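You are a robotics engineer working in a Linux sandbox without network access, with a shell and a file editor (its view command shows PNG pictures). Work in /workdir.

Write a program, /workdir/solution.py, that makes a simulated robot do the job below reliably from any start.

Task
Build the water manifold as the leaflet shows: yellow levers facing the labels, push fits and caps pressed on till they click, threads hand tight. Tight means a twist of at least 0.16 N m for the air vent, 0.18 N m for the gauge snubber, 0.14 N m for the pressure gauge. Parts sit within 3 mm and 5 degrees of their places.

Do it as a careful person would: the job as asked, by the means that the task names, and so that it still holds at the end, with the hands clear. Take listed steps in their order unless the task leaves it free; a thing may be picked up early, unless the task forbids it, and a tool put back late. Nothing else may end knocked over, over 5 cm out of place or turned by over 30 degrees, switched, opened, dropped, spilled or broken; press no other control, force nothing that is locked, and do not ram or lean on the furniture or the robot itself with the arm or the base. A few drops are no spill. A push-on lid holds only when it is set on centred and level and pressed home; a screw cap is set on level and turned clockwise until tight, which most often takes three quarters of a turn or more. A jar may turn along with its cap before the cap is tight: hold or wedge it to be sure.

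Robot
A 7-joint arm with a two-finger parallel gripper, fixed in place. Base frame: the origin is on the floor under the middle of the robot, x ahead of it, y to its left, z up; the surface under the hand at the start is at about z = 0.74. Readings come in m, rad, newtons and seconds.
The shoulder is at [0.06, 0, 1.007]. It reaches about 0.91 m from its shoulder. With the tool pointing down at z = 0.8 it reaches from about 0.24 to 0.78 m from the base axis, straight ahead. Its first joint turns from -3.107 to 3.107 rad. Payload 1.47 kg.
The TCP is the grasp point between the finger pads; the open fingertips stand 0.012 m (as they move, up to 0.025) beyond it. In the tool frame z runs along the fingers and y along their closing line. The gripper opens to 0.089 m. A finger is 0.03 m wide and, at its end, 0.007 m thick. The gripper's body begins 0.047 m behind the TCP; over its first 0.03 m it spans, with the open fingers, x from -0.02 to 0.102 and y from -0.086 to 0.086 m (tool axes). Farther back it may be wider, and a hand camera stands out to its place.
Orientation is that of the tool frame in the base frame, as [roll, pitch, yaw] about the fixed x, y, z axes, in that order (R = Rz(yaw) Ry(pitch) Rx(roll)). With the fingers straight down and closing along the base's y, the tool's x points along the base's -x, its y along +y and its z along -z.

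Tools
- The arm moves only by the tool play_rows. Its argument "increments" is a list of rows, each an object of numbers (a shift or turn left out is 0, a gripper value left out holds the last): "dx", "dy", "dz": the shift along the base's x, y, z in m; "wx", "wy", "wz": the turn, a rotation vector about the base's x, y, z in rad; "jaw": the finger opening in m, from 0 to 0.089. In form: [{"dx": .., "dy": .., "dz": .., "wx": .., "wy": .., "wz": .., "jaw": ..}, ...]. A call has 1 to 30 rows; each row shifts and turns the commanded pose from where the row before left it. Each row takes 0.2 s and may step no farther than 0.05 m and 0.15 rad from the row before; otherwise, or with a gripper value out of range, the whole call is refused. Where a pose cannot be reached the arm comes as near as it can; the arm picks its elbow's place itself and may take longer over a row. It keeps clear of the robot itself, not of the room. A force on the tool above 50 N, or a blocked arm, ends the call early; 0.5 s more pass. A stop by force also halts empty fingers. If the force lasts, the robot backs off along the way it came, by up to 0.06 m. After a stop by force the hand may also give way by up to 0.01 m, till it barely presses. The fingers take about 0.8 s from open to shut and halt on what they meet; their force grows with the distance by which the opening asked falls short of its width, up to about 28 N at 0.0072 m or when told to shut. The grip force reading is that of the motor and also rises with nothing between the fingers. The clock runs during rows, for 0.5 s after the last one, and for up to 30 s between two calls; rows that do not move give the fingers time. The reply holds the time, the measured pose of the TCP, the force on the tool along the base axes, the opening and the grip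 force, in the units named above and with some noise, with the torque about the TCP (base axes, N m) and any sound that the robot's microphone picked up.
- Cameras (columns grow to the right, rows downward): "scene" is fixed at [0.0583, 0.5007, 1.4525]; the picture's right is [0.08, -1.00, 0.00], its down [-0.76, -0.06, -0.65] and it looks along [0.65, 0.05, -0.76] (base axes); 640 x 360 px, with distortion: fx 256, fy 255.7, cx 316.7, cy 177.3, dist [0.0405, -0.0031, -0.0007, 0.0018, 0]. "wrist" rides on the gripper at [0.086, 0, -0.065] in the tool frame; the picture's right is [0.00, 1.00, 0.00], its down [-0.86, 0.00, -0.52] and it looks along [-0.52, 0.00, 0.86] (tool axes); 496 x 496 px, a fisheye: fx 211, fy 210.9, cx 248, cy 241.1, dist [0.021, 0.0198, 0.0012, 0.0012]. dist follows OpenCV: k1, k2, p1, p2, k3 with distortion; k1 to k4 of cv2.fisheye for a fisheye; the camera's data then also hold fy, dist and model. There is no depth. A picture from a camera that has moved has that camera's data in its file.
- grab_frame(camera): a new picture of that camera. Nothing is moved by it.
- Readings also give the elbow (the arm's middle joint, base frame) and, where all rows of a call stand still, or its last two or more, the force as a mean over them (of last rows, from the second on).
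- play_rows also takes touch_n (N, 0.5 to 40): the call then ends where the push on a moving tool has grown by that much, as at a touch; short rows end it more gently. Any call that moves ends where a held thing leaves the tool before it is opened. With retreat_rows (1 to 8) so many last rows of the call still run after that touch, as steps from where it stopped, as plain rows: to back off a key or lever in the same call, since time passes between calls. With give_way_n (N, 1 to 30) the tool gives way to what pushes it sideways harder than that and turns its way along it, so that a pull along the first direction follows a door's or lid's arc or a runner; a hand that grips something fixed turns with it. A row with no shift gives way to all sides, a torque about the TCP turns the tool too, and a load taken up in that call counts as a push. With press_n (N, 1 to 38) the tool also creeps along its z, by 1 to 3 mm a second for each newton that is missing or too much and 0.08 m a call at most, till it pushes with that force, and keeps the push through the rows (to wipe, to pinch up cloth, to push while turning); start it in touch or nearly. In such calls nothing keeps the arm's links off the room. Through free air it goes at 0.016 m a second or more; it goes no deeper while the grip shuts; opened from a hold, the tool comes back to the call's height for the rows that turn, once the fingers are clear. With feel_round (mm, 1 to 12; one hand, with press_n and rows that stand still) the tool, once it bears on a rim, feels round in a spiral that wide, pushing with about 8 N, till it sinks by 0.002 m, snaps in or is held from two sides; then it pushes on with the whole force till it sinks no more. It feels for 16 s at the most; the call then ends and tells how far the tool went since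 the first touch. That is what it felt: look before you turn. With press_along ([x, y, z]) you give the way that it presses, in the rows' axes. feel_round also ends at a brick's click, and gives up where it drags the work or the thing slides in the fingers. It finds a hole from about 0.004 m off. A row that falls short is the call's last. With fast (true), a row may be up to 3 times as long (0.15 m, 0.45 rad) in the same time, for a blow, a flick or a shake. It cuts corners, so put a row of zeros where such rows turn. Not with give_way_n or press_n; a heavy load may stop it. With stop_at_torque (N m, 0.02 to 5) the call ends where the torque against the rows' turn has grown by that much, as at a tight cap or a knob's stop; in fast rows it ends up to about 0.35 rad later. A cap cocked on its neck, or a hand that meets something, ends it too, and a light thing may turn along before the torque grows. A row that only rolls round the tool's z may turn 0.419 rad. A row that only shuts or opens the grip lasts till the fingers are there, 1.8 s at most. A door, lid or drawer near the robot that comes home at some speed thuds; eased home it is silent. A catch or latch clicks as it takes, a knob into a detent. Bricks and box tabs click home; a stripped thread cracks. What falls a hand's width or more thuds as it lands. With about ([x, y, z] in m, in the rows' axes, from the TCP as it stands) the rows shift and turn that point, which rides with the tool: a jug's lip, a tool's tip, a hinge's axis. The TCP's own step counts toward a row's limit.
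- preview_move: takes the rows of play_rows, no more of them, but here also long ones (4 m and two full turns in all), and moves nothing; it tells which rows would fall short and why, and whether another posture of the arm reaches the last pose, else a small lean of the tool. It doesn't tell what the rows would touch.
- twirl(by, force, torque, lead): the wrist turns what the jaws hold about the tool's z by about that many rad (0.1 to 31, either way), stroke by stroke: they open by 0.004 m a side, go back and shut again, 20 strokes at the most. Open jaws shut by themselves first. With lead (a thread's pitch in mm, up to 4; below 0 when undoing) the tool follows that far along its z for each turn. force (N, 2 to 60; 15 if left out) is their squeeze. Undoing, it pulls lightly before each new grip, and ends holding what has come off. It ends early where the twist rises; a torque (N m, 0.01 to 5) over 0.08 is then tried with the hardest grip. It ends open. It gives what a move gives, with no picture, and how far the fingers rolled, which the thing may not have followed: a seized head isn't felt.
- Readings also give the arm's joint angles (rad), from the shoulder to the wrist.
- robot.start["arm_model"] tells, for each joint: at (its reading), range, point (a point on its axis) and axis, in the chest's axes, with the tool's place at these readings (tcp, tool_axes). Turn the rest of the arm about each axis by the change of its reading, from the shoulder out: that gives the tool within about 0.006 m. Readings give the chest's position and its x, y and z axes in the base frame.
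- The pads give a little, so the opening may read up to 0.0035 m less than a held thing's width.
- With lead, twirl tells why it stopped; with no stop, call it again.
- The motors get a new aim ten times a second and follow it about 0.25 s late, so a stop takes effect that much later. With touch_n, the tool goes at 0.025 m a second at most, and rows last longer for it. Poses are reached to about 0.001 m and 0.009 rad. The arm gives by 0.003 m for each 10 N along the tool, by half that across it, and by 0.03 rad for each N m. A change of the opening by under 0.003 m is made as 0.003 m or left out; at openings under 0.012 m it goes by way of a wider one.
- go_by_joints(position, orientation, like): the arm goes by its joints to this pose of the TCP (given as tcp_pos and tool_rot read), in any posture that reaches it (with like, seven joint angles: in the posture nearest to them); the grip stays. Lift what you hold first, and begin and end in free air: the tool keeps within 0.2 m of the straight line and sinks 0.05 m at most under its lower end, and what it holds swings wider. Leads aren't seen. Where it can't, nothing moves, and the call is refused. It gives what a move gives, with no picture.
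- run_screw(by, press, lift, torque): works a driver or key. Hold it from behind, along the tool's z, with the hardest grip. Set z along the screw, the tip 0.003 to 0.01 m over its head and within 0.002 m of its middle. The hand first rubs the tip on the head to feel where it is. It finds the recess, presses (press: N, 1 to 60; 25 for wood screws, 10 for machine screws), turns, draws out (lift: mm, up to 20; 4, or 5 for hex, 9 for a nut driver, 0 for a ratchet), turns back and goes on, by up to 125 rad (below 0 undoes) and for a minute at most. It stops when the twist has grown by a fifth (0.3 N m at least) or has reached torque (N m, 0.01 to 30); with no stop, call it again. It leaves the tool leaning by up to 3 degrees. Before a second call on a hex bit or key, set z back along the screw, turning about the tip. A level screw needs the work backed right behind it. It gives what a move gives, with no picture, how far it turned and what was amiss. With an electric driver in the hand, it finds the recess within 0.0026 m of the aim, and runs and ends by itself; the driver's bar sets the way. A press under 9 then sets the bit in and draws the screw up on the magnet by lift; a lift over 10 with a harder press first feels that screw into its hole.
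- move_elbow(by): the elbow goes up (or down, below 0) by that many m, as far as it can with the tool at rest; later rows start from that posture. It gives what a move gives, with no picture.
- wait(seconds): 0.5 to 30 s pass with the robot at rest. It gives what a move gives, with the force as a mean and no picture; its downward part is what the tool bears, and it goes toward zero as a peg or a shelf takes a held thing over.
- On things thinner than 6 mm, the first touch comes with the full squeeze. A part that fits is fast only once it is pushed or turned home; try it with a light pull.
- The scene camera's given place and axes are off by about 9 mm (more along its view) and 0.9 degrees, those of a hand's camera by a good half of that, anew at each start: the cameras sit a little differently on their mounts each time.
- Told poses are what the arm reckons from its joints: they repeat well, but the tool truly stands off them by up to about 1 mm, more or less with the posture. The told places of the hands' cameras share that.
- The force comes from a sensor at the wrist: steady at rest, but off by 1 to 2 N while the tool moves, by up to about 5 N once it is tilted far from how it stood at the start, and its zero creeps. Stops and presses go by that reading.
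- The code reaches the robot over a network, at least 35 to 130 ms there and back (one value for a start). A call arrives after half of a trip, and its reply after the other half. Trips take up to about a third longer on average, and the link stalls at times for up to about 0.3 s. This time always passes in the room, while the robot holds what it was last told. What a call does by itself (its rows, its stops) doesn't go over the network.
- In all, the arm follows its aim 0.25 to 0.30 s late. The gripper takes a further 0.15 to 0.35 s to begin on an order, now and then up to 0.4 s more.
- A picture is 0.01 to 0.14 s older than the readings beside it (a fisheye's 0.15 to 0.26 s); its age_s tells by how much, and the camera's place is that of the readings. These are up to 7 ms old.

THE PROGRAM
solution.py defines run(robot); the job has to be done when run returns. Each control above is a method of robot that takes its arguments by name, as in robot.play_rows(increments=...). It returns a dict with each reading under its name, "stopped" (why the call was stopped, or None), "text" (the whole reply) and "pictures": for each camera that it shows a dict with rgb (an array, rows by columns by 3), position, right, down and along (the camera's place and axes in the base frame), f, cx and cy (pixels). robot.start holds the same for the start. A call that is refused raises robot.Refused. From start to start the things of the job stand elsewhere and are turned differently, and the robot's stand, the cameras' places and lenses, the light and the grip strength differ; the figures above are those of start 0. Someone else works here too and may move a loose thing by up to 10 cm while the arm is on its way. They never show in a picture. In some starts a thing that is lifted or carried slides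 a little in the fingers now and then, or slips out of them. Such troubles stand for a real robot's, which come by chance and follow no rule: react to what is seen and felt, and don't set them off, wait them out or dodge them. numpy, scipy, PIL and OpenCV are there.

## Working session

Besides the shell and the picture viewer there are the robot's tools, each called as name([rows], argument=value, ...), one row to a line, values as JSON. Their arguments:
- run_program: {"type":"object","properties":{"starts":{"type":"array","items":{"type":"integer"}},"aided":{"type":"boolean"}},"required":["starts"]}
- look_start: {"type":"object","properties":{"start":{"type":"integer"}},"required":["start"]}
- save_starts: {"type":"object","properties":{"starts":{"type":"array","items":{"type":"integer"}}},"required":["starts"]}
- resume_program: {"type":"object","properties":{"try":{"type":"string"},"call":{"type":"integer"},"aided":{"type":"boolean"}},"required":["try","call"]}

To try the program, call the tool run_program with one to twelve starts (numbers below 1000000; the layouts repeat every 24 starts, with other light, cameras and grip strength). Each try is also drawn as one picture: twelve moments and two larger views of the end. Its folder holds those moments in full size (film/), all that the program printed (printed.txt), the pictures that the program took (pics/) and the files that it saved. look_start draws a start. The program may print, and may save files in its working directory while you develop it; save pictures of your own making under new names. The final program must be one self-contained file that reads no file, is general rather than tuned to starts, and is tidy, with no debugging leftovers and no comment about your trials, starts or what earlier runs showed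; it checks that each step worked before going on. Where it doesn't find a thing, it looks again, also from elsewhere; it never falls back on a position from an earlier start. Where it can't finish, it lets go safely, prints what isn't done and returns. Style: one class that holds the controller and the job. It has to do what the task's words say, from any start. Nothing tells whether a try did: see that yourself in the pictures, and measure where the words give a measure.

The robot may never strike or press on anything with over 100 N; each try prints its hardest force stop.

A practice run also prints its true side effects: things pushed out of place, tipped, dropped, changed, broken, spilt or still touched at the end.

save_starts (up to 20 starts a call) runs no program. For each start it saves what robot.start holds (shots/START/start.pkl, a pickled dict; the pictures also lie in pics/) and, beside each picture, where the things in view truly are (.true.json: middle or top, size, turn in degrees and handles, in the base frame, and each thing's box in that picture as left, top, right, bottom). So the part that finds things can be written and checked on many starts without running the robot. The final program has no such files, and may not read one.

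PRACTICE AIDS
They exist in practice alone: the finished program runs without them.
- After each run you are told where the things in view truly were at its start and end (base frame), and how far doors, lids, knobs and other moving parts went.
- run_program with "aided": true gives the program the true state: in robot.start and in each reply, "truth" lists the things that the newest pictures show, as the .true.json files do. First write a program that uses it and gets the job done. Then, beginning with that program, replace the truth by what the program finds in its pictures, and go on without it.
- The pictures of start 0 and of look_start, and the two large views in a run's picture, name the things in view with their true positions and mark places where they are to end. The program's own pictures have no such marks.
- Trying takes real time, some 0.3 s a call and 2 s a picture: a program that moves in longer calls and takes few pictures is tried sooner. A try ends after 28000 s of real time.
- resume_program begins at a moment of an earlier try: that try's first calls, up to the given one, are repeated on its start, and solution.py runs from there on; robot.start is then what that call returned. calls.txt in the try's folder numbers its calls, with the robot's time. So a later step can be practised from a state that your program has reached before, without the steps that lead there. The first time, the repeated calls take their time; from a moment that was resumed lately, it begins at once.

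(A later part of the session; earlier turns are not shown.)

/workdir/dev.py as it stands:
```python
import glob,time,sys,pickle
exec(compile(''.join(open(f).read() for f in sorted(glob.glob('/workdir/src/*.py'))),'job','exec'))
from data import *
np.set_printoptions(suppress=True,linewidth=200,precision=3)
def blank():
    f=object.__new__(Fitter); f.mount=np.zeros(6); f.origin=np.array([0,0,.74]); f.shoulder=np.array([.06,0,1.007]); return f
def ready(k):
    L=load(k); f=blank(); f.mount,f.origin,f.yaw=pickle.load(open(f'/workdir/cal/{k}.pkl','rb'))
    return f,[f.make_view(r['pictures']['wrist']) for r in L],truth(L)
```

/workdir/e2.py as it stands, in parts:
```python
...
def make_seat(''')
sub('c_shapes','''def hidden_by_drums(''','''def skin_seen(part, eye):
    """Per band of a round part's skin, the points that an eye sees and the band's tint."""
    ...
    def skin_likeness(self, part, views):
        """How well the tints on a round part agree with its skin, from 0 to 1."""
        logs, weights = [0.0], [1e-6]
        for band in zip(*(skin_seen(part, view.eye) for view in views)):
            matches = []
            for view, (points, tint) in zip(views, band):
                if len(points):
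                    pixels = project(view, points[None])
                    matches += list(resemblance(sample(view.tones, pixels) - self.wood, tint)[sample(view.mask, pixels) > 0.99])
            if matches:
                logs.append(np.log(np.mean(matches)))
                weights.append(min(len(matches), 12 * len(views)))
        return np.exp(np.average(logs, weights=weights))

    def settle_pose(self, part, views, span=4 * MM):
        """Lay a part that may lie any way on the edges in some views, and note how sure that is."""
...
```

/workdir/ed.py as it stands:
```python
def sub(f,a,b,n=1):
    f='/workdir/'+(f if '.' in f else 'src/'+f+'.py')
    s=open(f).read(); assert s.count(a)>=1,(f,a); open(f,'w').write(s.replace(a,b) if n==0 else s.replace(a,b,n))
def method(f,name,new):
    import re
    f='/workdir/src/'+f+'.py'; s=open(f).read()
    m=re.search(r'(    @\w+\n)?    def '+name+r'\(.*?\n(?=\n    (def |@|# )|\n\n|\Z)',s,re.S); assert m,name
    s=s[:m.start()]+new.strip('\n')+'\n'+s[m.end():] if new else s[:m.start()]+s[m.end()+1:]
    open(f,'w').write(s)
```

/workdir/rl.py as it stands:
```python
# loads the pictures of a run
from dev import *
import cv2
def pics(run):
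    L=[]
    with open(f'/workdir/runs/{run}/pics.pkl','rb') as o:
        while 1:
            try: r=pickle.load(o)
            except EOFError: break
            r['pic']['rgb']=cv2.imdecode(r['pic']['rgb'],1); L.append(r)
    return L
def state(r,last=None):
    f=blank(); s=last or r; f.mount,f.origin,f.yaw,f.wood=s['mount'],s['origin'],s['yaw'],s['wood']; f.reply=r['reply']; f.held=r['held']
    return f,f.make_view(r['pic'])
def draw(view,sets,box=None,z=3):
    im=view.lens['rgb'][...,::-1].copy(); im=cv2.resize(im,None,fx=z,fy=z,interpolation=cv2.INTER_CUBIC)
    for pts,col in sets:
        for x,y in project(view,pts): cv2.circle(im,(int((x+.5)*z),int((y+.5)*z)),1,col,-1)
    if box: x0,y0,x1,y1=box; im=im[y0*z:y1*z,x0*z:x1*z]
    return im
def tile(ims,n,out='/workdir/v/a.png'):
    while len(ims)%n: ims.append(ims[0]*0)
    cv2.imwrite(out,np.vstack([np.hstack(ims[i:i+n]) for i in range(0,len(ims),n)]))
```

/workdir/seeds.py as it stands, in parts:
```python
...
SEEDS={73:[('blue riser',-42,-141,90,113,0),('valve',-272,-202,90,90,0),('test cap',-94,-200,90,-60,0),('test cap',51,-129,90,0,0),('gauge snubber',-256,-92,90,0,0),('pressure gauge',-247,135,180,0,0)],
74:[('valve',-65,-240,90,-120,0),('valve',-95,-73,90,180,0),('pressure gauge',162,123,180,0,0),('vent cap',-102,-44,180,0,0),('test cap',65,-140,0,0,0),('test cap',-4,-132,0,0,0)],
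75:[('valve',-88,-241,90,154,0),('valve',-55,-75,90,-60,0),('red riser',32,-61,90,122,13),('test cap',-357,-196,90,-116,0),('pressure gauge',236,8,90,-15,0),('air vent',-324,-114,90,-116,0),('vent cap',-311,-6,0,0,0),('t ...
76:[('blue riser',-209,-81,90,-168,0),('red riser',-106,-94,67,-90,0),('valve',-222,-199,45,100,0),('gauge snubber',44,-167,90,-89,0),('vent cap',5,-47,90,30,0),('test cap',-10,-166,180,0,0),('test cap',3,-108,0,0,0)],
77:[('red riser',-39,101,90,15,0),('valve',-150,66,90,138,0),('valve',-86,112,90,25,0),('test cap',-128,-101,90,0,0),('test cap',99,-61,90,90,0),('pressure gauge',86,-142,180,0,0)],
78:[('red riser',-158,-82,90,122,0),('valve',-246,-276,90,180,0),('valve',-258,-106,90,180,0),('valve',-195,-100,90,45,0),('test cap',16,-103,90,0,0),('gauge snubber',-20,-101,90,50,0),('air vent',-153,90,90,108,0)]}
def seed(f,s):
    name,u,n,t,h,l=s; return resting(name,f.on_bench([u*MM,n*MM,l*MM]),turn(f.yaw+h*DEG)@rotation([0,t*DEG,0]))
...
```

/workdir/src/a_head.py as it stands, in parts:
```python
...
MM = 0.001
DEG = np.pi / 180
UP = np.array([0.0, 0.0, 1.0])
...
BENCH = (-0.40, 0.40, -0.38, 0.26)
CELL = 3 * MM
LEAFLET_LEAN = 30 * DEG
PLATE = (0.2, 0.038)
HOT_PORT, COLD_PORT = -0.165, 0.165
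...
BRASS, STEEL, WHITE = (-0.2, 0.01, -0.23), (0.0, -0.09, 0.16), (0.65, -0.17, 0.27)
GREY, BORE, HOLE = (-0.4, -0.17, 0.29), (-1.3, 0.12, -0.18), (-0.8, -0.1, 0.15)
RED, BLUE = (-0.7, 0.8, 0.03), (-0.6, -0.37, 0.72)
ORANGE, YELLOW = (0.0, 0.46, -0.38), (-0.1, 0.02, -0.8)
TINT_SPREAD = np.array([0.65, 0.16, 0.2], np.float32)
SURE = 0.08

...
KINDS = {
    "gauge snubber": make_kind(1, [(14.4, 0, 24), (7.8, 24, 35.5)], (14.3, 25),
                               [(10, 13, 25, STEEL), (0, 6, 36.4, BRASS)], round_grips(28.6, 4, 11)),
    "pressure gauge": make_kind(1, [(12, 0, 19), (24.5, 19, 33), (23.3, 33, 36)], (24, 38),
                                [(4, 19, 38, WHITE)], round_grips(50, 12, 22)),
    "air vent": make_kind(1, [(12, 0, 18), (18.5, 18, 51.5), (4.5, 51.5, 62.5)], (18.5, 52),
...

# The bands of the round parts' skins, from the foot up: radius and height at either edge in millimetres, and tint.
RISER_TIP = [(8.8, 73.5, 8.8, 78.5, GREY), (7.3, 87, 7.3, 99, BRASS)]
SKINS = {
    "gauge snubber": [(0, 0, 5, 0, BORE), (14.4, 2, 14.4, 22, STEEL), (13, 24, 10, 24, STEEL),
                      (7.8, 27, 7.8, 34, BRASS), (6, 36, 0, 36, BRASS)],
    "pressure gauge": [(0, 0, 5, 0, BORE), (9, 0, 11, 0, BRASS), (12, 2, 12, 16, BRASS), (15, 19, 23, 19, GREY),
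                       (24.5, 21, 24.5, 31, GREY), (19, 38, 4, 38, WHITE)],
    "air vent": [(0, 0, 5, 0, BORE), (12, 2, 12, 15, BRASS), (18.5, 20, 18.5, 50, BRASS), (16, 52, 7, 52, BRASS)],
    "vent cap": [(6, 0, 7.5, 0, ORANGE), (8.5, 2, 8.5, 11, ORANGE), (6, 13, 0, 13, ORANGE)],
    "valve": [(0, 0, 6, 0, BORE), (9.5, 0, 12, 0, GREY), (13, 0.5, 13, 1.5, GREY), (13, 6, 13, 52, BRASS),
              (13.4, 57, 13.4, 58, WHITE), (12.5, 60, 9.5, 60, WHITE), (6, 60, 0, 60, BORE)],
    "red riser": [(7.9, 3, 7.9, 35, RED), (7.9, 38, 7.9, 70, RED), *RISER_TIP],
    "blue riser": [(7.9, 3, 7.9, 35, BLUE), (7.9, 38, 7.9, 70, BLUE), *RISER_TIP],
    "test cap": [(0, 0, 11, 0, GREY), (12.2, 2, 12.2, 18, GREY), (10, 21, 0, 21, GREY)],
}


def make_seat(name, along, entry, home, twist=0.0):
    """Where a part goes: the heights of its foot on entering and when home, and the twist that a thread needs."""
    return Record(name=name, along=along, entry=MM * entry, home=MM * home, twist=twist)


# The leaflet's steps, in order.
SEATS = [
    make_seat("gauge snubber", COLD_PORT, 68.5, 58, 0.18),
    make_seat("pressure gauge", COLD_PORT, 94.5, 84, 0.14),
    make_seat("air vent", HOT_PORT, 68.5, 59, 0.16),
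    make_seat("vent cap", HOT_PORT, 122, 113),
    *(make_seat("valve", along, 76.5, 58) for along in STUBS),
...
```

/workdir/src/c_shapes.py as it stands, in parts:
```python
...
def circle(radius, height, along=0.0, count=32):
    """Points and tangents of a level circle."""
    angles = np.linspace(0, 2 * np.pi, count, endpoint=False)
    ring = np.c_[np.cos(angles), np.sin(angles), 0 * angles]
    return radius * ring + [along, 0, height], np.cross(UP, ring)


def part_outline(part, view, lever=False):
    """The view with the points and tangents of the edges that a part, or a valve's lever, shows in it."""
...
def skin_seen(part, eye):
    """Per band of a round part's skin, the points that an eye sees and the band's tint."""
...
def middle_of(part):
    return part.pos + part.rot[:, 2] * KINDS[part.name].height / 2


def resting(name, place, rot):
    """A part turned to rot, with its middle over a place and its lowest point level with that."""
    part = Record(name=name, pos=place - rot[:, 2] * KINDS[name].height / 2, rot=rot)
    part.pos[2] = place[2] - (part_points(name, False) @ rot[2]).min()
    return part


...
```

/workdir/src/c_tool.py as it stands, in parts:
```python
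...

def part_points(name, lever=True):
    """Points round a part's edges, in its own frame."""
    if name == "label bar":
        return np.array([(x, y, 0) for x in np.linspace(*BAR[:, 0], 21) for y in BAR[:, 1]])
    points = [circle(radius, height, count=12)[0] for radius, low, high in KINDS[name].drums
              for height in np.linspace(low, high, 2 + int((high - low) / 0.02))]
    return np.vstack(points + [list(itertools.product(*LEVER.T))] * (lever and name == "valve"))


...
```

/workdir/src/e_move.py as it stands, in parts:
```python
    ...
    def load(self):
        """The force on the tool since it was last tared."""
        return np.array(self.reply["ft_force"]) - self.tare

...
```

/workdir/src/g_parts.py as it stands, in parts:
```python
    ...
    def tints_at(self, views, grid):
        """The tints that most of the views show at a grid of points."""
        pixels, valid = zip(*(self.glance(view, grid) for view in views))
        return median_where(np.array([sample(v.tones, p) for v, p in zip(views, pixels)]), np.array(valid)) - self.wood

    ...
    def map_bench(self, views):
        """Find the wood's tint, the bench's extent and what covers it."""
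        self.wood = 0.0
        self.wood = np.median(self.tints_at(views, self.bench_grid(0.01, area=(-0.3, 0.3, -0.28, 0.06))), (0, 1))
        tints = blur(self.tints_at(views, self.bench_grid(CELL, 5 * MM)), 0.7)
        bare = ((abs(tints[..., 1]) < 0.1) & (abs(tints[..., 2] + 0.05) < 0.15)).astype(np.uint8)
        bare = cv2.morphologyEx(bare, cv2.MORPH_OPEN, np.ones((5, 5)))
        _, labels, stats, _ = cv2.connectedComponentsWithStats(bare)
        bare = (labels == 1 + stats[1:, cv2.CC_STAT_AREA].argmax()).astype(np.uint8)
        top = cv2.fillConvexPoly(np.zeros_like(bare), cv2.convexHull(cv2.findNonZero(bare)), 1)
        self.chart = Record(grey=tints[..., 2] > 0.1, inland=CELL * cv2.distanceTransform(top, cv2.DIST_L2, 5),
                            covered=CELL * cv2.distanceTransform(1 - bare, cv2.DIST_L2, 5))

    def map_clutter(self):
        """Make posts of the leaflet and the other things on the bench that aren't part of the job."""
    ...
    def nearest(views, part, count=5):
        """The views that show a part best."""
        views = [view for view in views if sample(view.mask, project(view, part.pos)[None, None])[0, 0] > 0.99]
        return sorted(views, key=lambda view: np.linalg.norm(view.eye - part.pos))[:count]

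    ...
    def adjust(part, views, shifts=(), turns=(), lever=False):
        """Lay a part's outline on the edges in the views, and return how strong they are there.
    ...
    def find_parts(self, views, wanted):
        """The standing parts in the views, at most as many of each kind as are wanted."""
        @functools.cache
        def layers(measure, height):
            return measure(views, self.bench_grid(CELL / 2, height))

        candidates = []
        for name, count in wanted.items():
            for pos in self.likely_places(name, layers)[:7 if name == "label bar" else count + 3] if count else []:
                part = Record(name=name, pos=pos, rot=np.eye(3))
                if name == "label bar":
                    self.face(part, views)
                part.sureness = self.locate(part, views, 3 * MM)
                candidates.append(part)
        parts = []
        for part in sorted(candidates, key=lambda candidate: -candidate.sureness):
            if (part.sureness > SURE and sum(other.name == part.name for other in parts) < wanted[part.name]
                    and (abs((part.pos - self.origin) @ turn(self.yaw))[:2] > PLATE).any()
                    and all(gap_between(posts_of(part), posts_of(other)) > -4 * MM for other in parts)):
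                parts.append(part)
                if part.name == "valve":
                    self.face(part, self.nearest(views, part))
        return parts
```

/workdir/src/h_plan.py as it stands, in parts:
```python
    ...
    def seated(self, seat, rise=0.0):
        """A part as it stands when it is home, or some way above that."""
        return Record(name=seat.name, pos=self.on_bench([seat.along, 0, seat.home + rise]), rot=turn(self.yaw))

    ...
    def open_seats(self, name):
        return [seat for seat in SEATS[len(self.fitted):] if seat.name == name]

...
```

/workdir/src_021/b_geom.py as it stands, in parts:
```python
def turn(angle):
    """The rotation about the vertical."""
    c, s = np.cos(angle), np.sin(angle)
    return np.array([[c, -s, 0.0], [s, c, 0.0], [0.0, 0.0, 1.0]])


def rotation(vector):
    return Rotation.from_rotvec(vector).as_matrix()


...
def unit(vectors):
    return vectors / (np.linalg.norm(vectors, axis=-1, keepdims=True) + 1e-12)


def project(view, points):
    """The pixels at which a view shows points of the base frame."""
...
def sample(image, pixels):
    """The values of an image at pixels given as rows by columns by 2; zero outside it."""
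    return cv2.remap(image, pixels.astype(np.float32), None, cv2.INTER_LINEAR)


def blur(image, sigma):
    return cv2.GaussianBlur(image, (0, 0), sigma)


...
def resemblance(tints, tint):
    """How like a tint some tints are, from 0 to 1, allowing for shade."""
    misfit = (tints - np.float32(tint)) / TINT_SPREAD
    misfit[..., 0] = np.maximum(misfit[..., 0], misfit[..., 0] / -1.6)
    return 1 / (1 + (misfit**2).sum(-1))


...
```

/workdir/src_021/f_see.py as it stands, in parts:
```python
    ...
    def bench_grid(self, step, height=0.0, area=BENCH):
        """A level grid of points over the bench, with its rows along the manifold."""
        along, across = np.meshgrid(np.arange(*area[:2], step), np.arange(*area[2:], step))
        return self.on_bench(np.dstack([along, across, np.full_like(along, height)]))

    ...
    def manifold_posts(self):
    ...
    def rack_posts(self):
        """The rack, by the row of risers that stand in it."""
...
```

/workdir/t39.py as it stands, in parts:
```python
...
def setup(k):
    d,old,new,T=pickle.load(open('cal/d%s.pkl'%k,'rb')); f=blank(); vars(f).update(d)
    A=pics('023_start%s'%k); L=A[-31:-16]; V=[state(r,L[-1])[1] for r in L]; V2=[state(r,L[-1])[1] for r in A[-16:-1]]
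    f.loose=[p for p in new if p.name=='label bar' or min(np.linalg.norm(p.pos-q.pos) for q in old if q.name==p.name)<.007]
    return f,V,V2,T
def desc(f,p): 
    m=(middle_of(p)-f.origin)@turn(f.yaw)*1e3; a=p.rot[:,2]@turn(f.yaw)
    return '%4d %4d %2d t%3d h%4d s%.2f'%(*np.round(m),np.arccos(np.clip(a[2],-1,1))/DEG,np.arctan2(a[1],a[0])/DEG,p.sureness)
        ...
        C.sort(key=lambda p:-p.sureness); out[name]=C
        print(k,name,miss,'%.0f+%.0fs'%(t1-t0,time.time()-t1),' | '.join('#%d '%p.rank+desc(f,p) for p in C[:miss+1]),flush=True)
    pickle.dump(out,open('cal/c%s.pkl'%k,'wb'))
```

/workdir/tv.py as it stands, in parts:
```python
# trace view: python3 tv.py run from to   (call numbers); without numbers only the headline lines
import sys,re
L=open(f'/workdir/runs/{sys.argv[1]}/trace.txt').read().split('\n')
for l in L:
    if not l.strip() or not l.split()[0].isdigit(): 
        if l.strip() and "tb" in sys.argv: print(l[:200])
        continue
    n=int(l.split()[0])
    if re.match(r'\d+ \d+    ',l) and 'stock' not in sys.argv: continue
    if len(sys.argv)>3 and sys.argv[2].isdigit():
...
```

View /workdir/v/a.png

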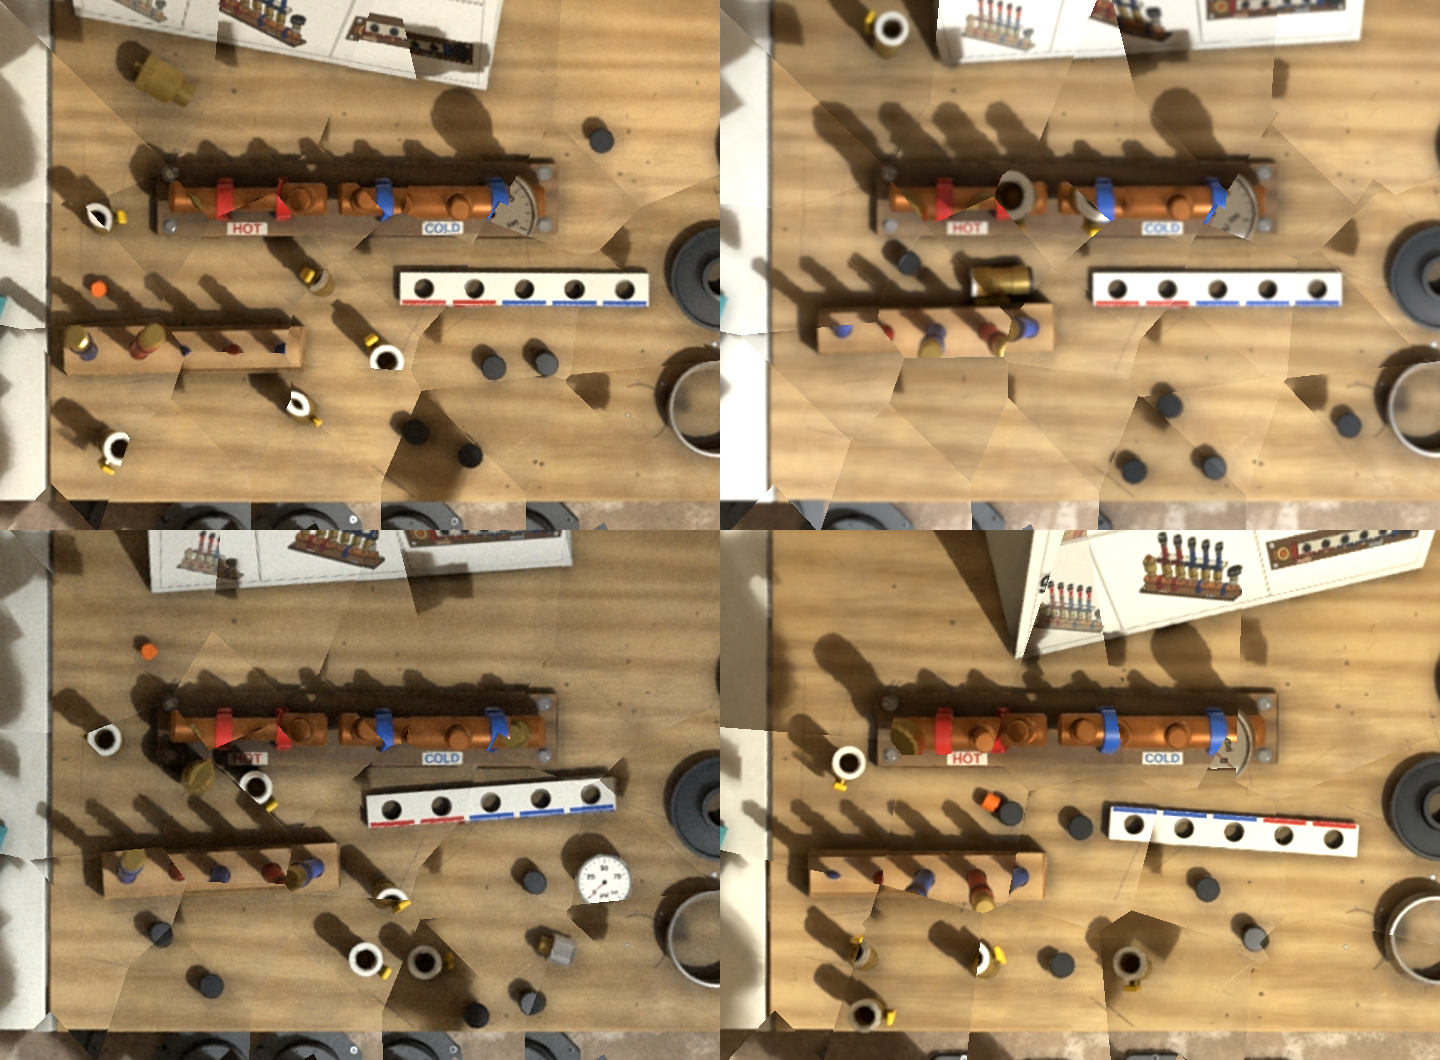

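```bash
cd /workdir; python3 tv.py 024_start97 | head -17 | cut -c1-150; cat > t42.py <<'E'
from rl import *
L=[r for r in pics('024_start97') if 50<r['n']<=161]; print([r['n'] for r in L])
tile([cv2.resize(r['pic']['rgb'][...,::-1],None,fx=.7,fy=.7) for r in L],4)
E
python3 t42.py; python3 tv.py 024_start97 158 161 | cut -c1-200; grep -n "heard" runs/024_start97/trace.txt | cut -c1-200 | head
```

```text
50 86 STOCK 20 origin [483.6 372.6 740. ] yaw 315.00 mount [-0. -1.2 -2.8 -3.2 1.3 0.6]
50 86 MOVE fit gauge snubber [-171.3 -89.2 0. ] yaw 45.0 tilt 0.0 > [165. 0. 58.] lean 25 h 4 ahead 0 flat 0 head 142 cost 2.2
53 122 LOCATE gauge snubber 0.19 [-1.5 -0.7 0. ]
60 135 HOLD gauge snubber str None foot fw 0.2 up 0.0 tilt 0.0 yaw 0.0
68 143 ENTERED calls 11 [-0.4 1.5 -6.2]
95 238 SCREWED 18.98781817345007
100 244 INSPECT ('gauge snubber [164.8 -0. 59.3] yaw 0.0 tilt 0.0', 'rise 1.3', '0.20') clicked False 
100 244 MOVE fit pressure gauge [250.7 -240.7 0. ] yaw 45.0 tilt 0.0 > [165. 0. 84.] lean 25 h 12 ahead 0 flat 0 head -45 cost 0.1
103 249 LOCATE pressure gauge 0.20 [-1.1 -0.3 0. ]
111 263 HOLD pressure gauge str None foot fw -0.2 up 0.0 tilt 0.0 yaw 0.0
130 280 ENTERED calls 22 [1.4 0.8 -6.1]
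152 376 SCREWED 18.84313433265809
158 389 INSPECT ('pressure gauge [165.3 0. 81.8] yaw 0.0 tilt 0.0', 'rise -2.2', '0.28') clicked False 
158 389 MOVE fit air vent [-104.5 63.3 0. ] yaw 45.0 tilt 0.0 > [-165. -0. 59.] lean 25 h 25 ahead 0 flat 0 head 0 cost 0.1
161 395 LOCATE air vent 0.00 [0.7 -9.3 0. ]
170 406 LOCATE air vent 0.00 [0.1 -9.8 0. ]
170 406 TROUBLE in pick the air vent isn't where it was
[53, 60, 100, 103, 111, 158, 161]
158 389 INSPECT ('pressure gauge [165.3 0. 81.8] yaw 0.0 tilt 0.0', 'rise -2.2', '0.28') clicked False 
158 389 MOVE fit air vent [-104.5 63.3 0. ] yaw 45.0 tilt 0.0 > [-165. -0. 59.] lean 25 h 25 ahead 0 flat 0 head 0 cost 0.1
158 389 pick
 159 393.8 15 tcp [-105.5 57.6 102.9] e [-1. 0.5 -0.5] F [-0.2 -0.9 0.8] T 0.08 g 88.8 j3 -0.4 
161 395 LOCATE air vent 0.00 [0.7 -9.3 0. ]
161 395 look_round
```

View /workdir/v/a.png

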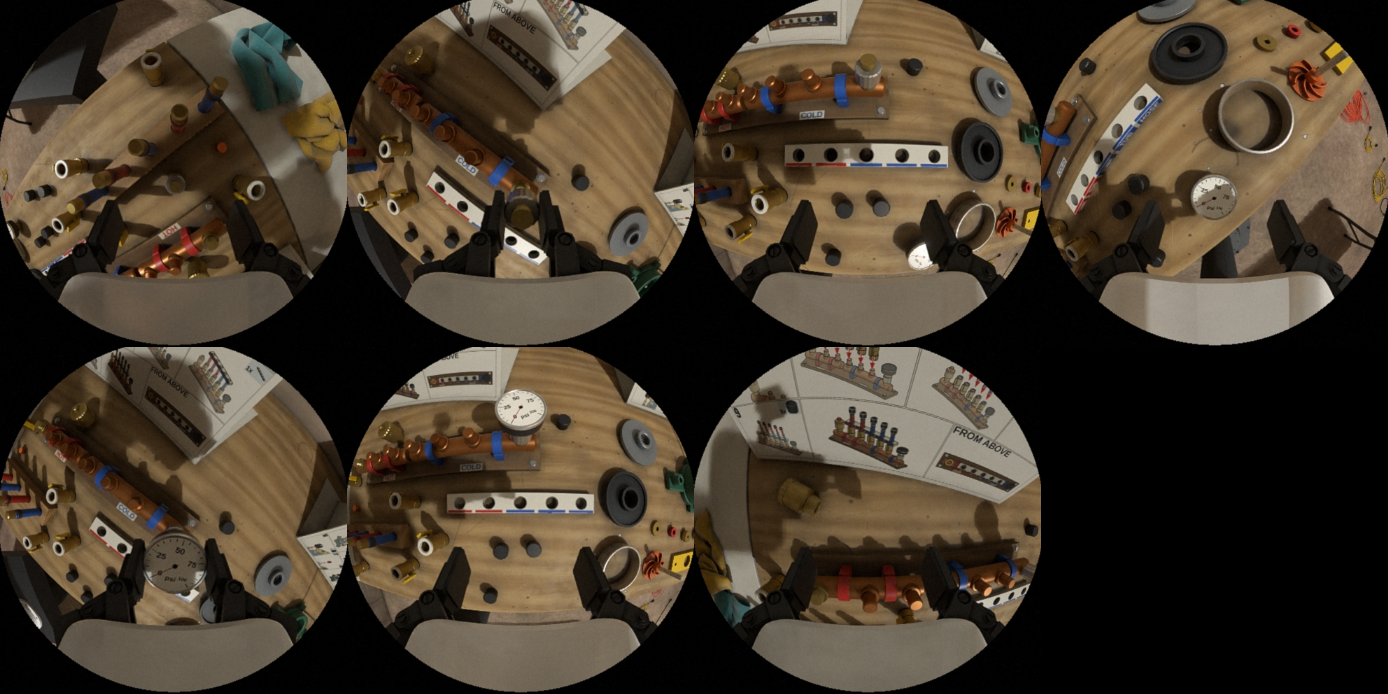

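```bash
cd /workdir; cat > t43.py <<'E'
from seeds import *
ims=[]
def ortho(f,p,v,w=80,h=50,z=4):
    a=p.rot[:,2]; m=middle_of(p); e=unit(v.eye-m); s=unit(np.cross(e,a))
    x,y=np.meshgrid((np.arange(w*z)/z-w/2)*MM,(np.arange(h*z)/z-h/2)*MM)
    return cv2.convertScaleAbs(cv2.remap(v.lens['rgb'],project(v,m+x[...,None]*a+y[...,None]*s).astype(np.float32),None,cv2.INTER_CUBIC)[...,::-1],alpha=1.5)
if __name__=='__main__':
  for k in SEEDS:
    f,V,V2,T=setup(k)
    for s in SEEDS[k]:
        if s[0] in('valve','air vent','gauge snubber') and s[3]==90:
            p=seed(f,s); vs=f.nearest(V+V2,p); f.settle_pose(p,vs)
            v=min(vs,key=lambda v:abs(unit(v.eye-middle_of(p))@p.rot[:,2])); im=ortho(f,p,v)
            for r,lo,hi in KINDS[p.name].drums:
                H=KINDS[p.name].height/2
                for zz in (lo,hi):
                    for rr in (-r,r): cv2.circle(im,(int(((zz-H)/MM+40)*4),int((rr/MM+25)*4)),2,(0,255,0),-1)
            ims.append(im)
  tile(ims,4)
E
python3 t43.py
```

```text
(no output)
```

View /workdir/v/a.png

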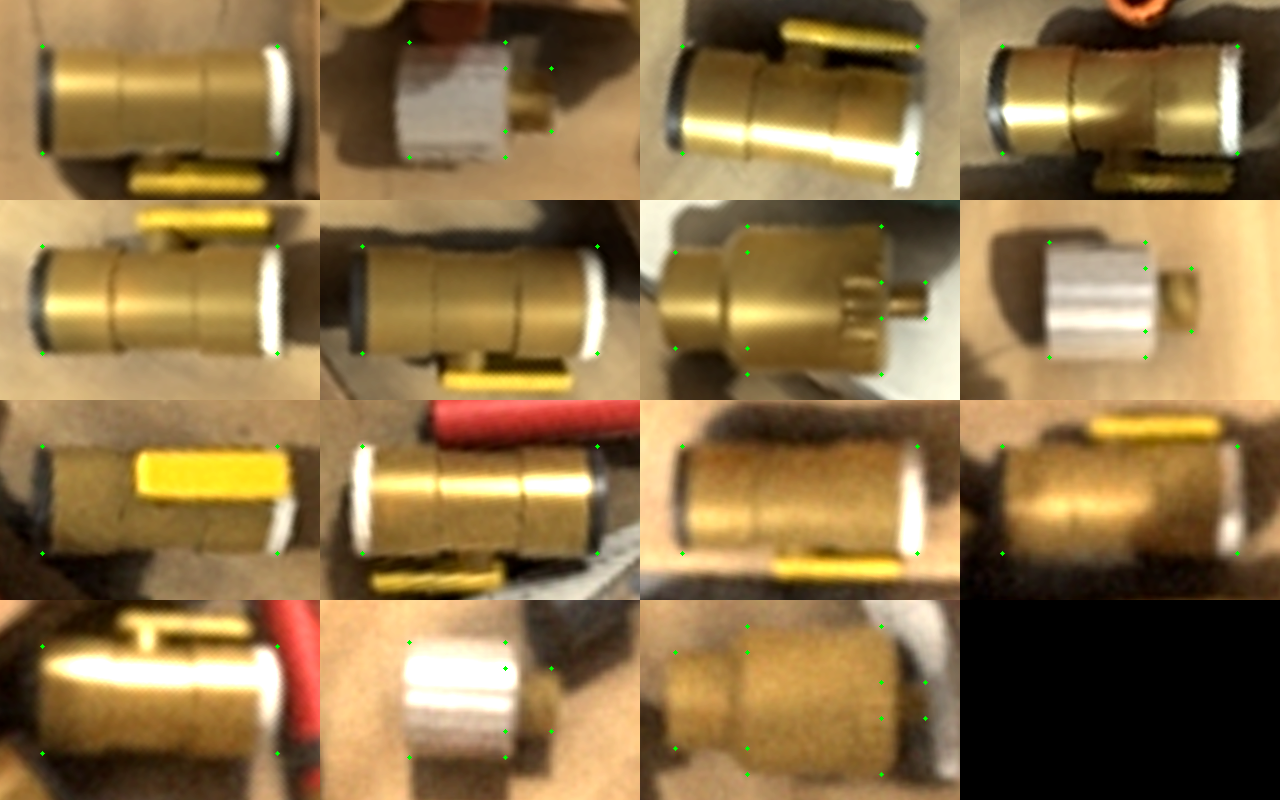

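```bash
cd /workdir; cat > t44.py <<'E'
from seeds import *
ims=[]
for k in SEEDS:
    f,V,V2,T=setup(k)
    for s in SEEDS[k]:
        if 'cap' in s[0]:
            p=seed(f,s); vs=f.nearest(V+V2,p,4); f.settle_pose(p,vs); row=[]
            for v in vs[:4]:
                x,y=project(v,middle_of(p)); im=cv2.getRectSubPix(v.lens['rgb'],(36,36),(float(x),float(y)))
                row.append(cv2.convertScaleAbs(cv2.resize(im,(108,108),interpolation=cv2.INTER_CUBIC)[...,::-1],alpha=1.7))
            while len(row)<4: row.append(row[0]*0)
            im=np.hstack(row); cv2.putText(im,'%d t%d'%(k,s[3]),(2,12),0,.45,(255,255,255)); ims.append(im)
tile(ims,3)
E
python3 t44.py
```

```text
(no output)
```

View /workdir/v/a.png

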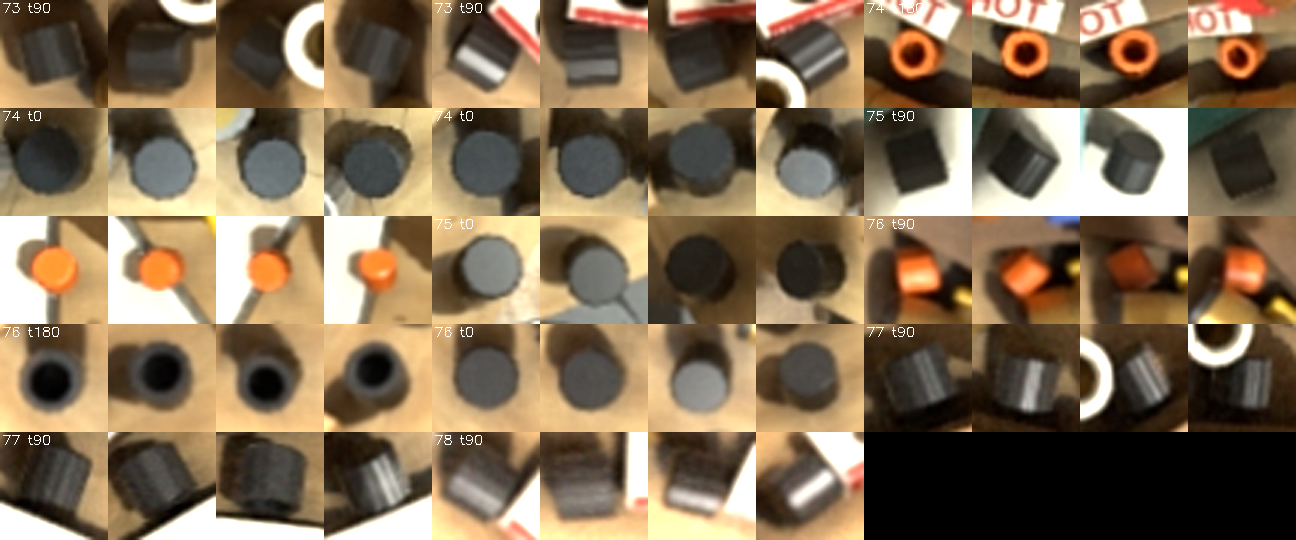

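```bash
cd /workdir; cp -r src src_024; cat > src/g_stray.py <<'E'

    # ---- Finding parts that have fallen ----

    def changed_cells(self, layers):
        """The cells of the fine grid that look different from the first survey, by row and column."""
        change = np.linalg.norm((layers(self.tints_at, LEVEL) - self.chart.tints) / TINT_SPREAD, axis=2)
        changed = cv2.dilate((blur(np.minimum(change, 2), 2) > 0.8).astype(np.uint8), np.ones((7, 7)))
        return 2 * np.argwhere(changed[::2, ::2])

    def likely_poses(self, name, layers):
        """Where and how a round part may lie, by its outline and its skin as seen from above; a few of each sort."""
        def gathered(layer, points):
            x, y, z = np.round(points / [CELL / 2, CELL / 2, LEVEL]).astype(int).T
            return np.array([layer(level * LEVEL).take(flat + offset, 0, mode="clip")
                             for level, offset in zip(z, y * grid.shape[1] + x)])

        @functools.cache
        def tint_layer(tint, height):
            return resemblance(layers(self.tints_at, height), tint).ravel()

        @functools.cache
        def slant_layer(height):
            return blur(np.dstack(layers(self.slants_at, height)), 0.8).reshape(-1, 2)

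        grid, cells, above = self.bench_grid(CELL / 2), self.changed_cells(layers), Record(eye=UP)
        flat, places = cells @ [grid.shape[1], 1], grid[tuple(cells.T)]
        posts = np.vstack([self.fixtures, *map(posts_of, self.loose + self.fitted)])
        inside = np.linalg.norm(places[:, None, :2] - posts[:, :2], axis=2) < posts[:, 2] - 2 * MM
        floor = (inside * (posts[:, 3] - self.origin[2])).max(1)
        yaws = np.arange(0, 2 * np.pi, min(0.25, 7 * MM / KINDS[name].height))
        parts = []
        for sort in REST_POSES:
            poses = [resting(name, lift * MM * UP, turn(yaw) @ rotation([0, tilt * DEG, 0]))
                     for tilt, lift in sort for yaw in (yaws if tilt % 180 else [0.0])]
            scores = []
            for part in poses:
                points, tangents = (values[::4] for values in part_outline(part, above)[1:])
                x, y, _ = tangents.T
                edges = np.einsum("pck,kp->c", gathered(slant_layer, points), np.float32([y * y - x * x, -2 * x * y]))
                bands = [gathered(functools.partial(tint_layer, tint), points[::1 + len(points) // 12]).mean(0)
                         for points, tint in skin_seen(part, above.eye) if len(points)]
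                scores.append(np.maximum(edges / len(points), 0.02) * np.exp(np.log(bands).mean(0))
                              * (floor < middle_of(part)[2]))
            choice, best = np.argmax(scores, 0), np.max(scores, 0)
            for _ in range(4 if len(best) else 0):
                peak = best.argmax()
                part = poses[choice[peak]]
                parts.append(Record(name=name, pos=places[peak] + turn(self.yaw) @ part.pos, rot=turn(self.yaw) @ part.rot))
                best[np.linalg.norm(places - places[peak], axis=1) < 15 * MM] = 0
        return parts

    def skin_likeness(self, part, views):
        """How well the tints on a round part agree with its skin, from 0 to 1."""
        logs, weights = [-9.0], [1e-6]
        for band in zip(*(skin_seen(part, view.eye) for view in views)):
            matches = [resemblance(self.tints_in(view, points), tint) for view, (points, tint) in zip(views, band)]
            if len(matches := np.concatenate(matches)):
                logs.append(np.log(matches.mean()))
                weights.append(min(len(matches), 12 * len(views)))
        return np.exp(np.average(logs, weights=weights))

    def tints_in(self, view, points):
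        """The tints of those of some points that a view shows."""
        if not len(points):
            return np.zeros((0, 3))
        pixels = project(view, points[None])
        return sample(view.tones, pixels)[sample(view.mask, pixels) > 0.99] - self.wood

    def wrong_way_round(self, cap, views):
        """Whether a cap's dark bore shows at the end that is taken for its top, or not at its foot."""
        kind, votes = KINDS[cap.name], 0.0
        for view, (height, side) in itertools.product(views, ((0.0, -1), (kind.height, 1))):
            facing = side * cap.rot[:, 2] @ unit(view.eye - cap.pos)
            rim, bore = (self.tints_in(view, cap.pos + circle(share * kind.rim[0], height)[0] @ cap.rot.T)[:, 0]
                         for share in (0.8, 0.3))
            if facing > 0.3 and len(rim) and len(bore):
                votes += side * facing * np.clip(np.median(rim) - np.median(bore) - 0.2, -0.2, 0.4)
        return votes > 0

    def settle_pose(self, guess, views):
        """The pose near a guess that best fits the views: at rest on the bench, unless another is clearly better."""
        part, axis = Record(**vars(guess)), guess.rot[:, 2]
        side = unit(np.cross(UP, axis) + 1e-6 * part.rot[:, 0])
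        shifts, angle = 4 * MM * np.array([side, np.cross(side, UP), UP]), min(0.25, 7 * MM / KINDS[part.name].height)
        strength = self.adjust(part, views, shifts[:2], [angle * UP] * int(abs(axis[2]) < 0.999))
        part.sureness = strength * self.skin_likeness(part, views)
        free = Record(**vars(part))
        for share in (1.0, 0.5):
            self.adjust(free, views, share * shifts[1:], [share * 12 * DEG * side])
            strength = self.adjust(free, views, share * shifts[:2], [share * angle * np.cross(axis, side)])
        free.pos[2] += max(0.0, self.origin[2] - lowest(free))
        free.sureness = 0.8 * strength * self.skin_likeness(free, views)
        at_rest = lowest(part) < self.origin[2] + MM and abs(axis[2] * np.hypot(*axis[:2])) < 0.01
        return part if at_rest and part.sureness > free.sureness else free
E
cat > e5.py <<'E'
from ed import *
import re
s=open('src/a_head.py').read()
a=s.index('# The bands of the round'); b=s.index('def make_seat')
s=s[:a]+'''# The bands of the round parts' skins, from the foot up: radius and height at either edge in millimetres, and tint.
RISER_TIP = [(8.8, 73.5, 8.8, 78.5, BLACK), (7.3, 87, 7.3, 99, BRASS), (4, 102, 0, 102, BRASS)]
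SKINS = {
    "gauge snubber": [(0, 0, 5, 0, BORE), (14.4, 2, 14.4, 22, STEEL), (13, 24, 10, 24, STEEL),
                      (7.8, 27, 7.8, 34, BRASS), (6, 36, 0, 36, BRASS)],
    "pressure gauge": [(0, 0, 5, 0, BORE), (9, 0, 11, 0, BRASS), (12, 2, 12, 16, BRASS), (15, 19, 23, 19, BLACK),
                       (24.5, 21, 24.5, 31, BLACK), (19, 38, 4, 38, WHITE)],
    "air vent": [(0, 0, 5, 0, BORE), (12, 2, 12, 15, BRASS), (18.5, 20, 18.5, 50, BRASS), (16, 52, 7, 52, BRASS)],
    "vent cap": [(6, 0, 7.5, 0, ORANGE), (8.5, 2, 8.5, 11, ORANGE), (6, 13, 0, 13, ORANGE)],
    "valve": [(0, 0, 6, 0, BORE), (9.5, 0, 12, 0, BLACK), (13.2, 0.5, 13.2, 1.5, BLACK), (13.2, 6, 13.2, 52, BRASS),
              (13.4, 57, 13.4, 58.5, PEARL), (12.5, 60, 9.5, 60, WHITE), (6, 60, 0, 60, BORE)],
    "red riser": [(7.9, 3, 7.9, 35, RED), (7.9, 38, 7.9, 70, RED), *RISER_TIP],
    "blue riser": [(7.9, 3, 7.9, 35, BLUE), (7.9, 38, 7.9, 70, BLUE), *RISER_TIP],
    "test cap": [(9, 0, 11, 0, BLACK), (12.2, 2, 12.2, 18, BLACK), (10, 21, 0, 21, GREY)],
}

# How a round part may come to rest, sort by sort: its tilt in degrees and its height over the bench in millimetres.
REST_POSES = [[(0, 0)], [(180, 0)], [(90, 0)], [(0, 13), (180, 13), (90, 13), (0, 31), (180, 31), (90, 31)],
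              [(tilt, 0) for tilt in (25, 45, 60, 75, 105, 120, 135, 155)]]


'''+s[b:]
s=s.replace("ORANGE, YELLOW = (0.0, 0.46, -0.38), (-0.1, 0.02, -0.8)\n","ORANGE, YELLOW = (0.0, 0.46, -0.38), (-0.1, 0.02, -0.8)\nBLACK, PEARL = (-0.9, -0.1, 0.22), (0.2, -0.09, 0.18)\n")
s=s.replace("CELL = 3 * MM\n","CELL = 3 * MM\nLEVEL = 6 * MM\n")
open('src/a_head.py','w').write(s)
sub('c_shapes','''def resting(name, place, rot):
    """A part turned to rot, with its middle over a place and its lowest point level with that."""
    part = Record(name=name, pos=place - rot[:, 2] * KINDS[name].height / 2, rot=rot)
    part.pos[2] = place[2] - (part_points(name, False) @ rot[2]).min()
''','''def lowest(part):
    return part.pos[2] + (part_points(part.name, False) @ part.rot[2]).min()


def resting(name, place, rot):
    """A part turned to rot, with its middle over a place and its lowest point level with that."""
    part = Record(name=name, pos=place - rot[:, 2] * KINDS[name].height / 2, rot=rot)
    part.pos[2] += place[2] - lowest(part)
''')
sub('c_tool','def part_points(','@functools.cache\ndef part_points(')
sub('c_tool','circle(radius, height, count=12)[0]','circle(radius, height, count=16)[0]')
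sub('g_parts','''covered=CELL * cv2.distanceTransform(1 - bare, cv2.DIST_L2, 5))''','''covered=CELL * cv2.distanceTransform(1 - bare, cv2.DIST_L2, 5),
                            tints=self.tints_at(views, self.bench_grid(CELL / 2, LEVEL)))''')
E
python3 e5.py; cat > t45.py <<'E'
# cases of fallen parts: state + views
from seeds import *
CASES={k:('023_start%d'%k,None) for k in SEEDS}
CASES.update({97:('024_start97',(178,269,2)),98:('024_start98',(344,433,7)),99:('024_start99',(67,158,0)),100:('024_start100',(214,258,3))})
SEEDS.update({97:[('air vent',-195,120,90,150,0)],98:[('valve',-78,-82,90,180,0)],99:[('gauge snubber',198,-218,90,165,0)],100:[('vent cap',-89,-72,90,0,0)]})
def views_of(k):
    run,w=CASES[k]; A=pics(run)
    L=A[-31:-1] if not w else [r for r in A if w[0]<=r['n']<=w[1]]
    V=[state(r,L[-1])[1] for r in L]
    return A,L,V[:15],V[15:]
def case(k):
    A,L,V,V2=views_of(k); f=blank(); vars(f).update(pickle.load(open('cal/e%d.pkl'%k,'rb'))); return f,V,V2
if __name__=='__main__':
  for k,(run,w) in CASES.items():
    A,L,V,V2=views_of(k); f,_=state(L[-1]); V0=[state(r,L[-1])[1] for r in A[:16]]; f.fitted=[]; f.clutter=np.zeros((0,4)); f.map_bench(V0)
    f.loose=f.find_parts(V0,{n:q.count for n,q in KINDS.items()}); f.fixtures=np.vstack([f.manifold_posts(),f.rack_posts()]); f.map_clutter(); old=f.loose
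    f.fitted=[f.seated(s) for s in SEATS[:w[2] if w else 0]]
    new=f.find_parts(V,{n:len(f.open_seats(n)) for n in KINDS})
    f.loose=[p for p in new if p.name=='label bar' or min(np.linalg.norm(p.pos-q.pos) for q in old if q.name==p.name)<.005]
    f.reply=A[0]['reply']; f.held=None; pickle.dump(vars(f),open('cal/e%d.pkl'%k,'wb')); print(k,len(old),len(new),len(f.loose),end='; ')
E
time python3 t45.py
```

```text
73 20 13 9; 74 20 15 11; 75 20 13 11; 76 20 13 8; 77 20 13 10; 78 20 12 8; 97 20 17 17; 98 20 12 12; 99 20 19 19; 100 20 17 15; 
real	6m41.355s
user	7m0.035s
sys	0m27.789s
```

```bash
cd /workdir; cat > t46.py <<'E'
from t45 import *
for k in map(int,sys.argv[1:]):
    f,V,V2=case(k); out={}
    @functools.cache
    def layers(measure,height): return measure(V,f.bench_grid(CELL/2,height))
    print(k,'cells',len(f.changed_cells(layers)))
    for name,kind in KINDS.items():
        miss=len(f.open_seats(name))-sum(p.name==name for p in f.loose)
        if not miss or name=='label bar': continue
        t0=time.time(); C=f.likely_poses(name,layers); t1=time.time()
        C=[f.settle_pose(p,f.nearest(V,p)) for p in C]; C.sort(key=lambda p:-p.sureness); out[name]=C; D=[]
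        for p in C:
            if all(np.linalg.norm(middle_of(p)-middle_of(q))>.018 for q in D): D.append(p)
        ok=lambda p:'*' if any(s[0]==name and np.linalg.norm((middle_of(p)-f.origin)@turn(f.yaw)[:,:2]*1e3-s[1:3])<12 for s in SEEDS[k]) else ' '
        print(' ',name[-9:],miss,'%.0f+%.0fs'%(t1-t0,time.time()-t1),' |'.join(ok(p)+desc(f,p) for p in D[:miss+1]),flush=True)
    pickle.dump(out,open('cal/c%s.pkl'%k,'wb'))
E
export OMP_NUM_THREADS=1; (timeout 560 python3 t46.py 73 75 97 > o1.txt 2>&1 &  timeout 560 python3 t46.py 76 98 99 100 > o2.txt 2>&1; wait); cat o1.txt o2.txt
```

```text
73 cells 6992
  e snubber 1 17+7s *-256  -92 14 t 89 h  -6 s0.09 | -242  143 19 t146 h  58 s0.08
  ure gauge 1 7+13s *-247  135 18 t180 h   0 s0.21 | -236  126 45 t174 h-175 s0.04
  air vent 1 10+12s  -253  135 31 t167 h 160 s0.07 | -266  -11 31 t163 h 128 s0.04
  vent cap 1 2+4s  -223 -145 34 t178 h  94 s0.03 | -247  136 30 t 17 h -78 s0.02
  valve 1 6+9s  -257  -18 30 t  5 h-160 s0.12 |  -62 -204 32 t 15 h -52 s0.11
job:1086: RuntimeWarning: Mean of empty slice.
numpy/_core/_methods.py:144: RuntimeWarning: invalid value encountered in scalar divide
  ret = ret.dtype.type(ret / rcount)
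  red riser 1 18+9s  -223 -145 59 t  0 h-112 s0.09 |  -40 -140  9 t 89 h 114 s0.03
  lue riser 2 11+11s * -40 -140  9 t 89 h 114 s0.16 | -272 -144 59 t  0 h -15 s0.11 |  -28 -166  9 t 89 h -65 s0.07
  test cap 3 1+6s * -94 -200 12 t 13 h  -4 s0.10 |*  52 -127  9 t  0 h   0 s0.08 | -246  139 20 t161 h  68 s0.06 |  213  -98  9 t  0 h   0 s0.05
75 cells 9933
  e snubber 1 19+8s   198  -85 32 t  0 h -76 s0.12 |  228   10 18 t  0 h   0 s0.05
  ure gauge 1 7+14s * 236    7 24 t 89 h -15 s0.14 | -335  -70 26 t 14 h  27 s0.04
  air vent 1 11+11s *-324 -113 19 t 89 h-116 s0.10 |  -61  -75 32 t 39 h -77 s0.05
  vent cap 1 2+4s *-311   -6  6 t180 h   0 s0.12 | -120    8 27 t 85 h -92 s0.03
  valve 2 8+10s * -88 -241 13 t 89 h 154 s0.13 |   72 -241 31 t  7 h 135 s0.09 |   14 -164 32 t 22 h   0 s0.08
  red riser 1 24+10s *  32  -61 20 t 94 h 122 s0.12 |   49  -85 22 t 87 h -55 s0.06
  test cap 2 1+4s *-358 -196 12 t 89 h-116 s0.22 |*   2 -289  9 t  0 h   0 s0.18 |  230  -81  9 t  0 h   0 s0.05
97 cells 3822
  air vent 1 23+8s *-198  117 19 t 89 h 149 s0.09 | -255  -22 32 t171 h  -6 s0.04
76 cells 9590
  e snubber 1 18+8s *  44 -167 14 t 89 h -89 s0.09 | -258 -136 25 t145 h 143 s0.05
  ure gauge 1 9+16s    99 -135 18 t  0 h   0 s0.20 | -396  -63 25 t 89 h -97 s0.04
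  vent cap 1 2+4s *   5  -47  6 t  0 h   0 s0.12 | -249 -145 30 t  7 h -20 s0.02
  valve 2 10+9s *-222 -199 31 t 43 h 107 s0.12 |   32  -63 13 t 89 h   4 s0.05 |   37  -84 13 t 89 h-152 s0.04
job:1086: RuntimeWarning: Mean of empty slice.
numpy/_core/_methods.py:144: RuntimeWarning: invalid value encountered in scalar divide
  ret = ret.dtype.type(ret / rcount)
  red riser 1 23+11s *-105  -94 28 t 66 h -89 s0.11 | -105  -71 24 t110 h  90 s0.06
  lue riser 1 13+11s *-209  -80  9 t 89 h-170 s0.13 | -189  -77  9 t 89 h  10 s0.06
  test cap 4 1+5s *   3 -108  9 t  0 h   0 s0.22 |  138 -186  9 t  0 h   0 s0.21 |* -10 -165 10 t180 h   0 s0.21 |  323  202 14 t 30 h -48 s0.07 | -114  233 10 t175 h  68 s0.06
98 cells 6488
  valve 1 26+7s  -199  172 34 t 36 h -69 s0.11 |* -80  -82 13 t 89 h-177 s0.08
99 cells 2110
  e snubber 1 17+7s * 195 -220 14 t 89 h 161 s0.09 | -230  188 20 t160 h  57 s0.03
100 cells 5511
  vent cap 1 13+4s * -89  -73  6 t180 h   0 s0.12 |   51 -236  6 t180 h   0 s0.02
  valve 1 16+9s    58 -238 29 t  0 h   0 s0.14 |  219  170 27 t 83 h-165 s0.04
```

```bash
cd /workdir; cat > t47.py <<'E'
from t45 import *
ims=[]
def crop(v,p,n=36,z=4):
    x,y=project(v,middle_of(p)); x0,y0=int(x)-n//2,int(y)-n//2
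    im=cv2.convertScaleAbs(cv2.resize(cv2.getRectSubPix(v.lens['rgb'],(n,n),(x0+n/2-.5,y0+n/2-.5)),None,fx=z,fy=z,interpolation=cv2.INTER_CUBIC)[...,::-1],alpha=1.7).copy()
    for a,b in project(v,part_outline(p,v)[1]): cv2.circle(im,(int((a-x0+.5)*z),int((b-y0+.5)*z)),0,(0,255,0),-1)
    return im
if __name__=='__main__':
  for k,name,u,n in ((73,'test cap',-94,-200),(73,'test cap',51,-129),(76,'vent cap',5,-47),(100,'vent cap',-89,-72)):
    f,V,V2=case(k); C=pickle.load(open('cal/c%s.pkl'%k,'rb'))[name]
    C=[p for p in C if np.linalg.norm((middle_of(p)-f.origin)@turn(f.yaw)[:,:2]*1e3-(u,n))<12]
    print(k,[desc(f,p)+' %.2f'%f.skin_likeness(p,f.nearest(V,p)) for p in C])
    ly=[p for p in C if abs(p.rot[2,2])<.3]
    for p in (C[0],(ly or C)[0]):
        vs=f.nearest(V,p,4); ims+=[crop(v,p) for v in vs]
  tile(ims,8)
E
python3 t47.py
```

```text
73 [' -94 -200 12 t 13 h  -4 s0.10 0.56', ' -94 -200 12 t165 h 176 s0.10 0.56', ' -94 -200 12 t167 h-177 s0.09 0.56', ' -92 -199 12 t 89 h -62 s0.08 0.45']
73 ['  52 -127  9 t  0 h   0 s0.08 0.50', '  52 -128 13 t 94 h-172 s0.08 0.58', '  52 -127 10 t180 h   0 s0.07 0.45', '  50 -127 13 t 18 h -22 s0.06 0.53']
76 ['   5  -47  6 t  0 h   0 s0.12 0.41', '   5  -47  6 t180 h   0 s0.11 0.37', '   5  -47 11 t  4 h 127 s0.10 0.43', '   5  -47  8 t 89 h  41 s0.10 0.43', '   5  -46  8 t 12 h -58 s0.09 0.40']
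100 [' -89  -73  6 t180 h   0 s0.12 0.46', ' -89  -73  6 t  0 h   0 s0.12 0.45', ' -90  -72  9 t 10 h -85 s0.10 0.47', ' -89  -73 11 t  3 h -42 s0.10 0.48', ' -90  -72  9 t 89 h 150 s0.07 0.31', ' -87  -74 10 t111 h 141 s0.04 0.40']
```

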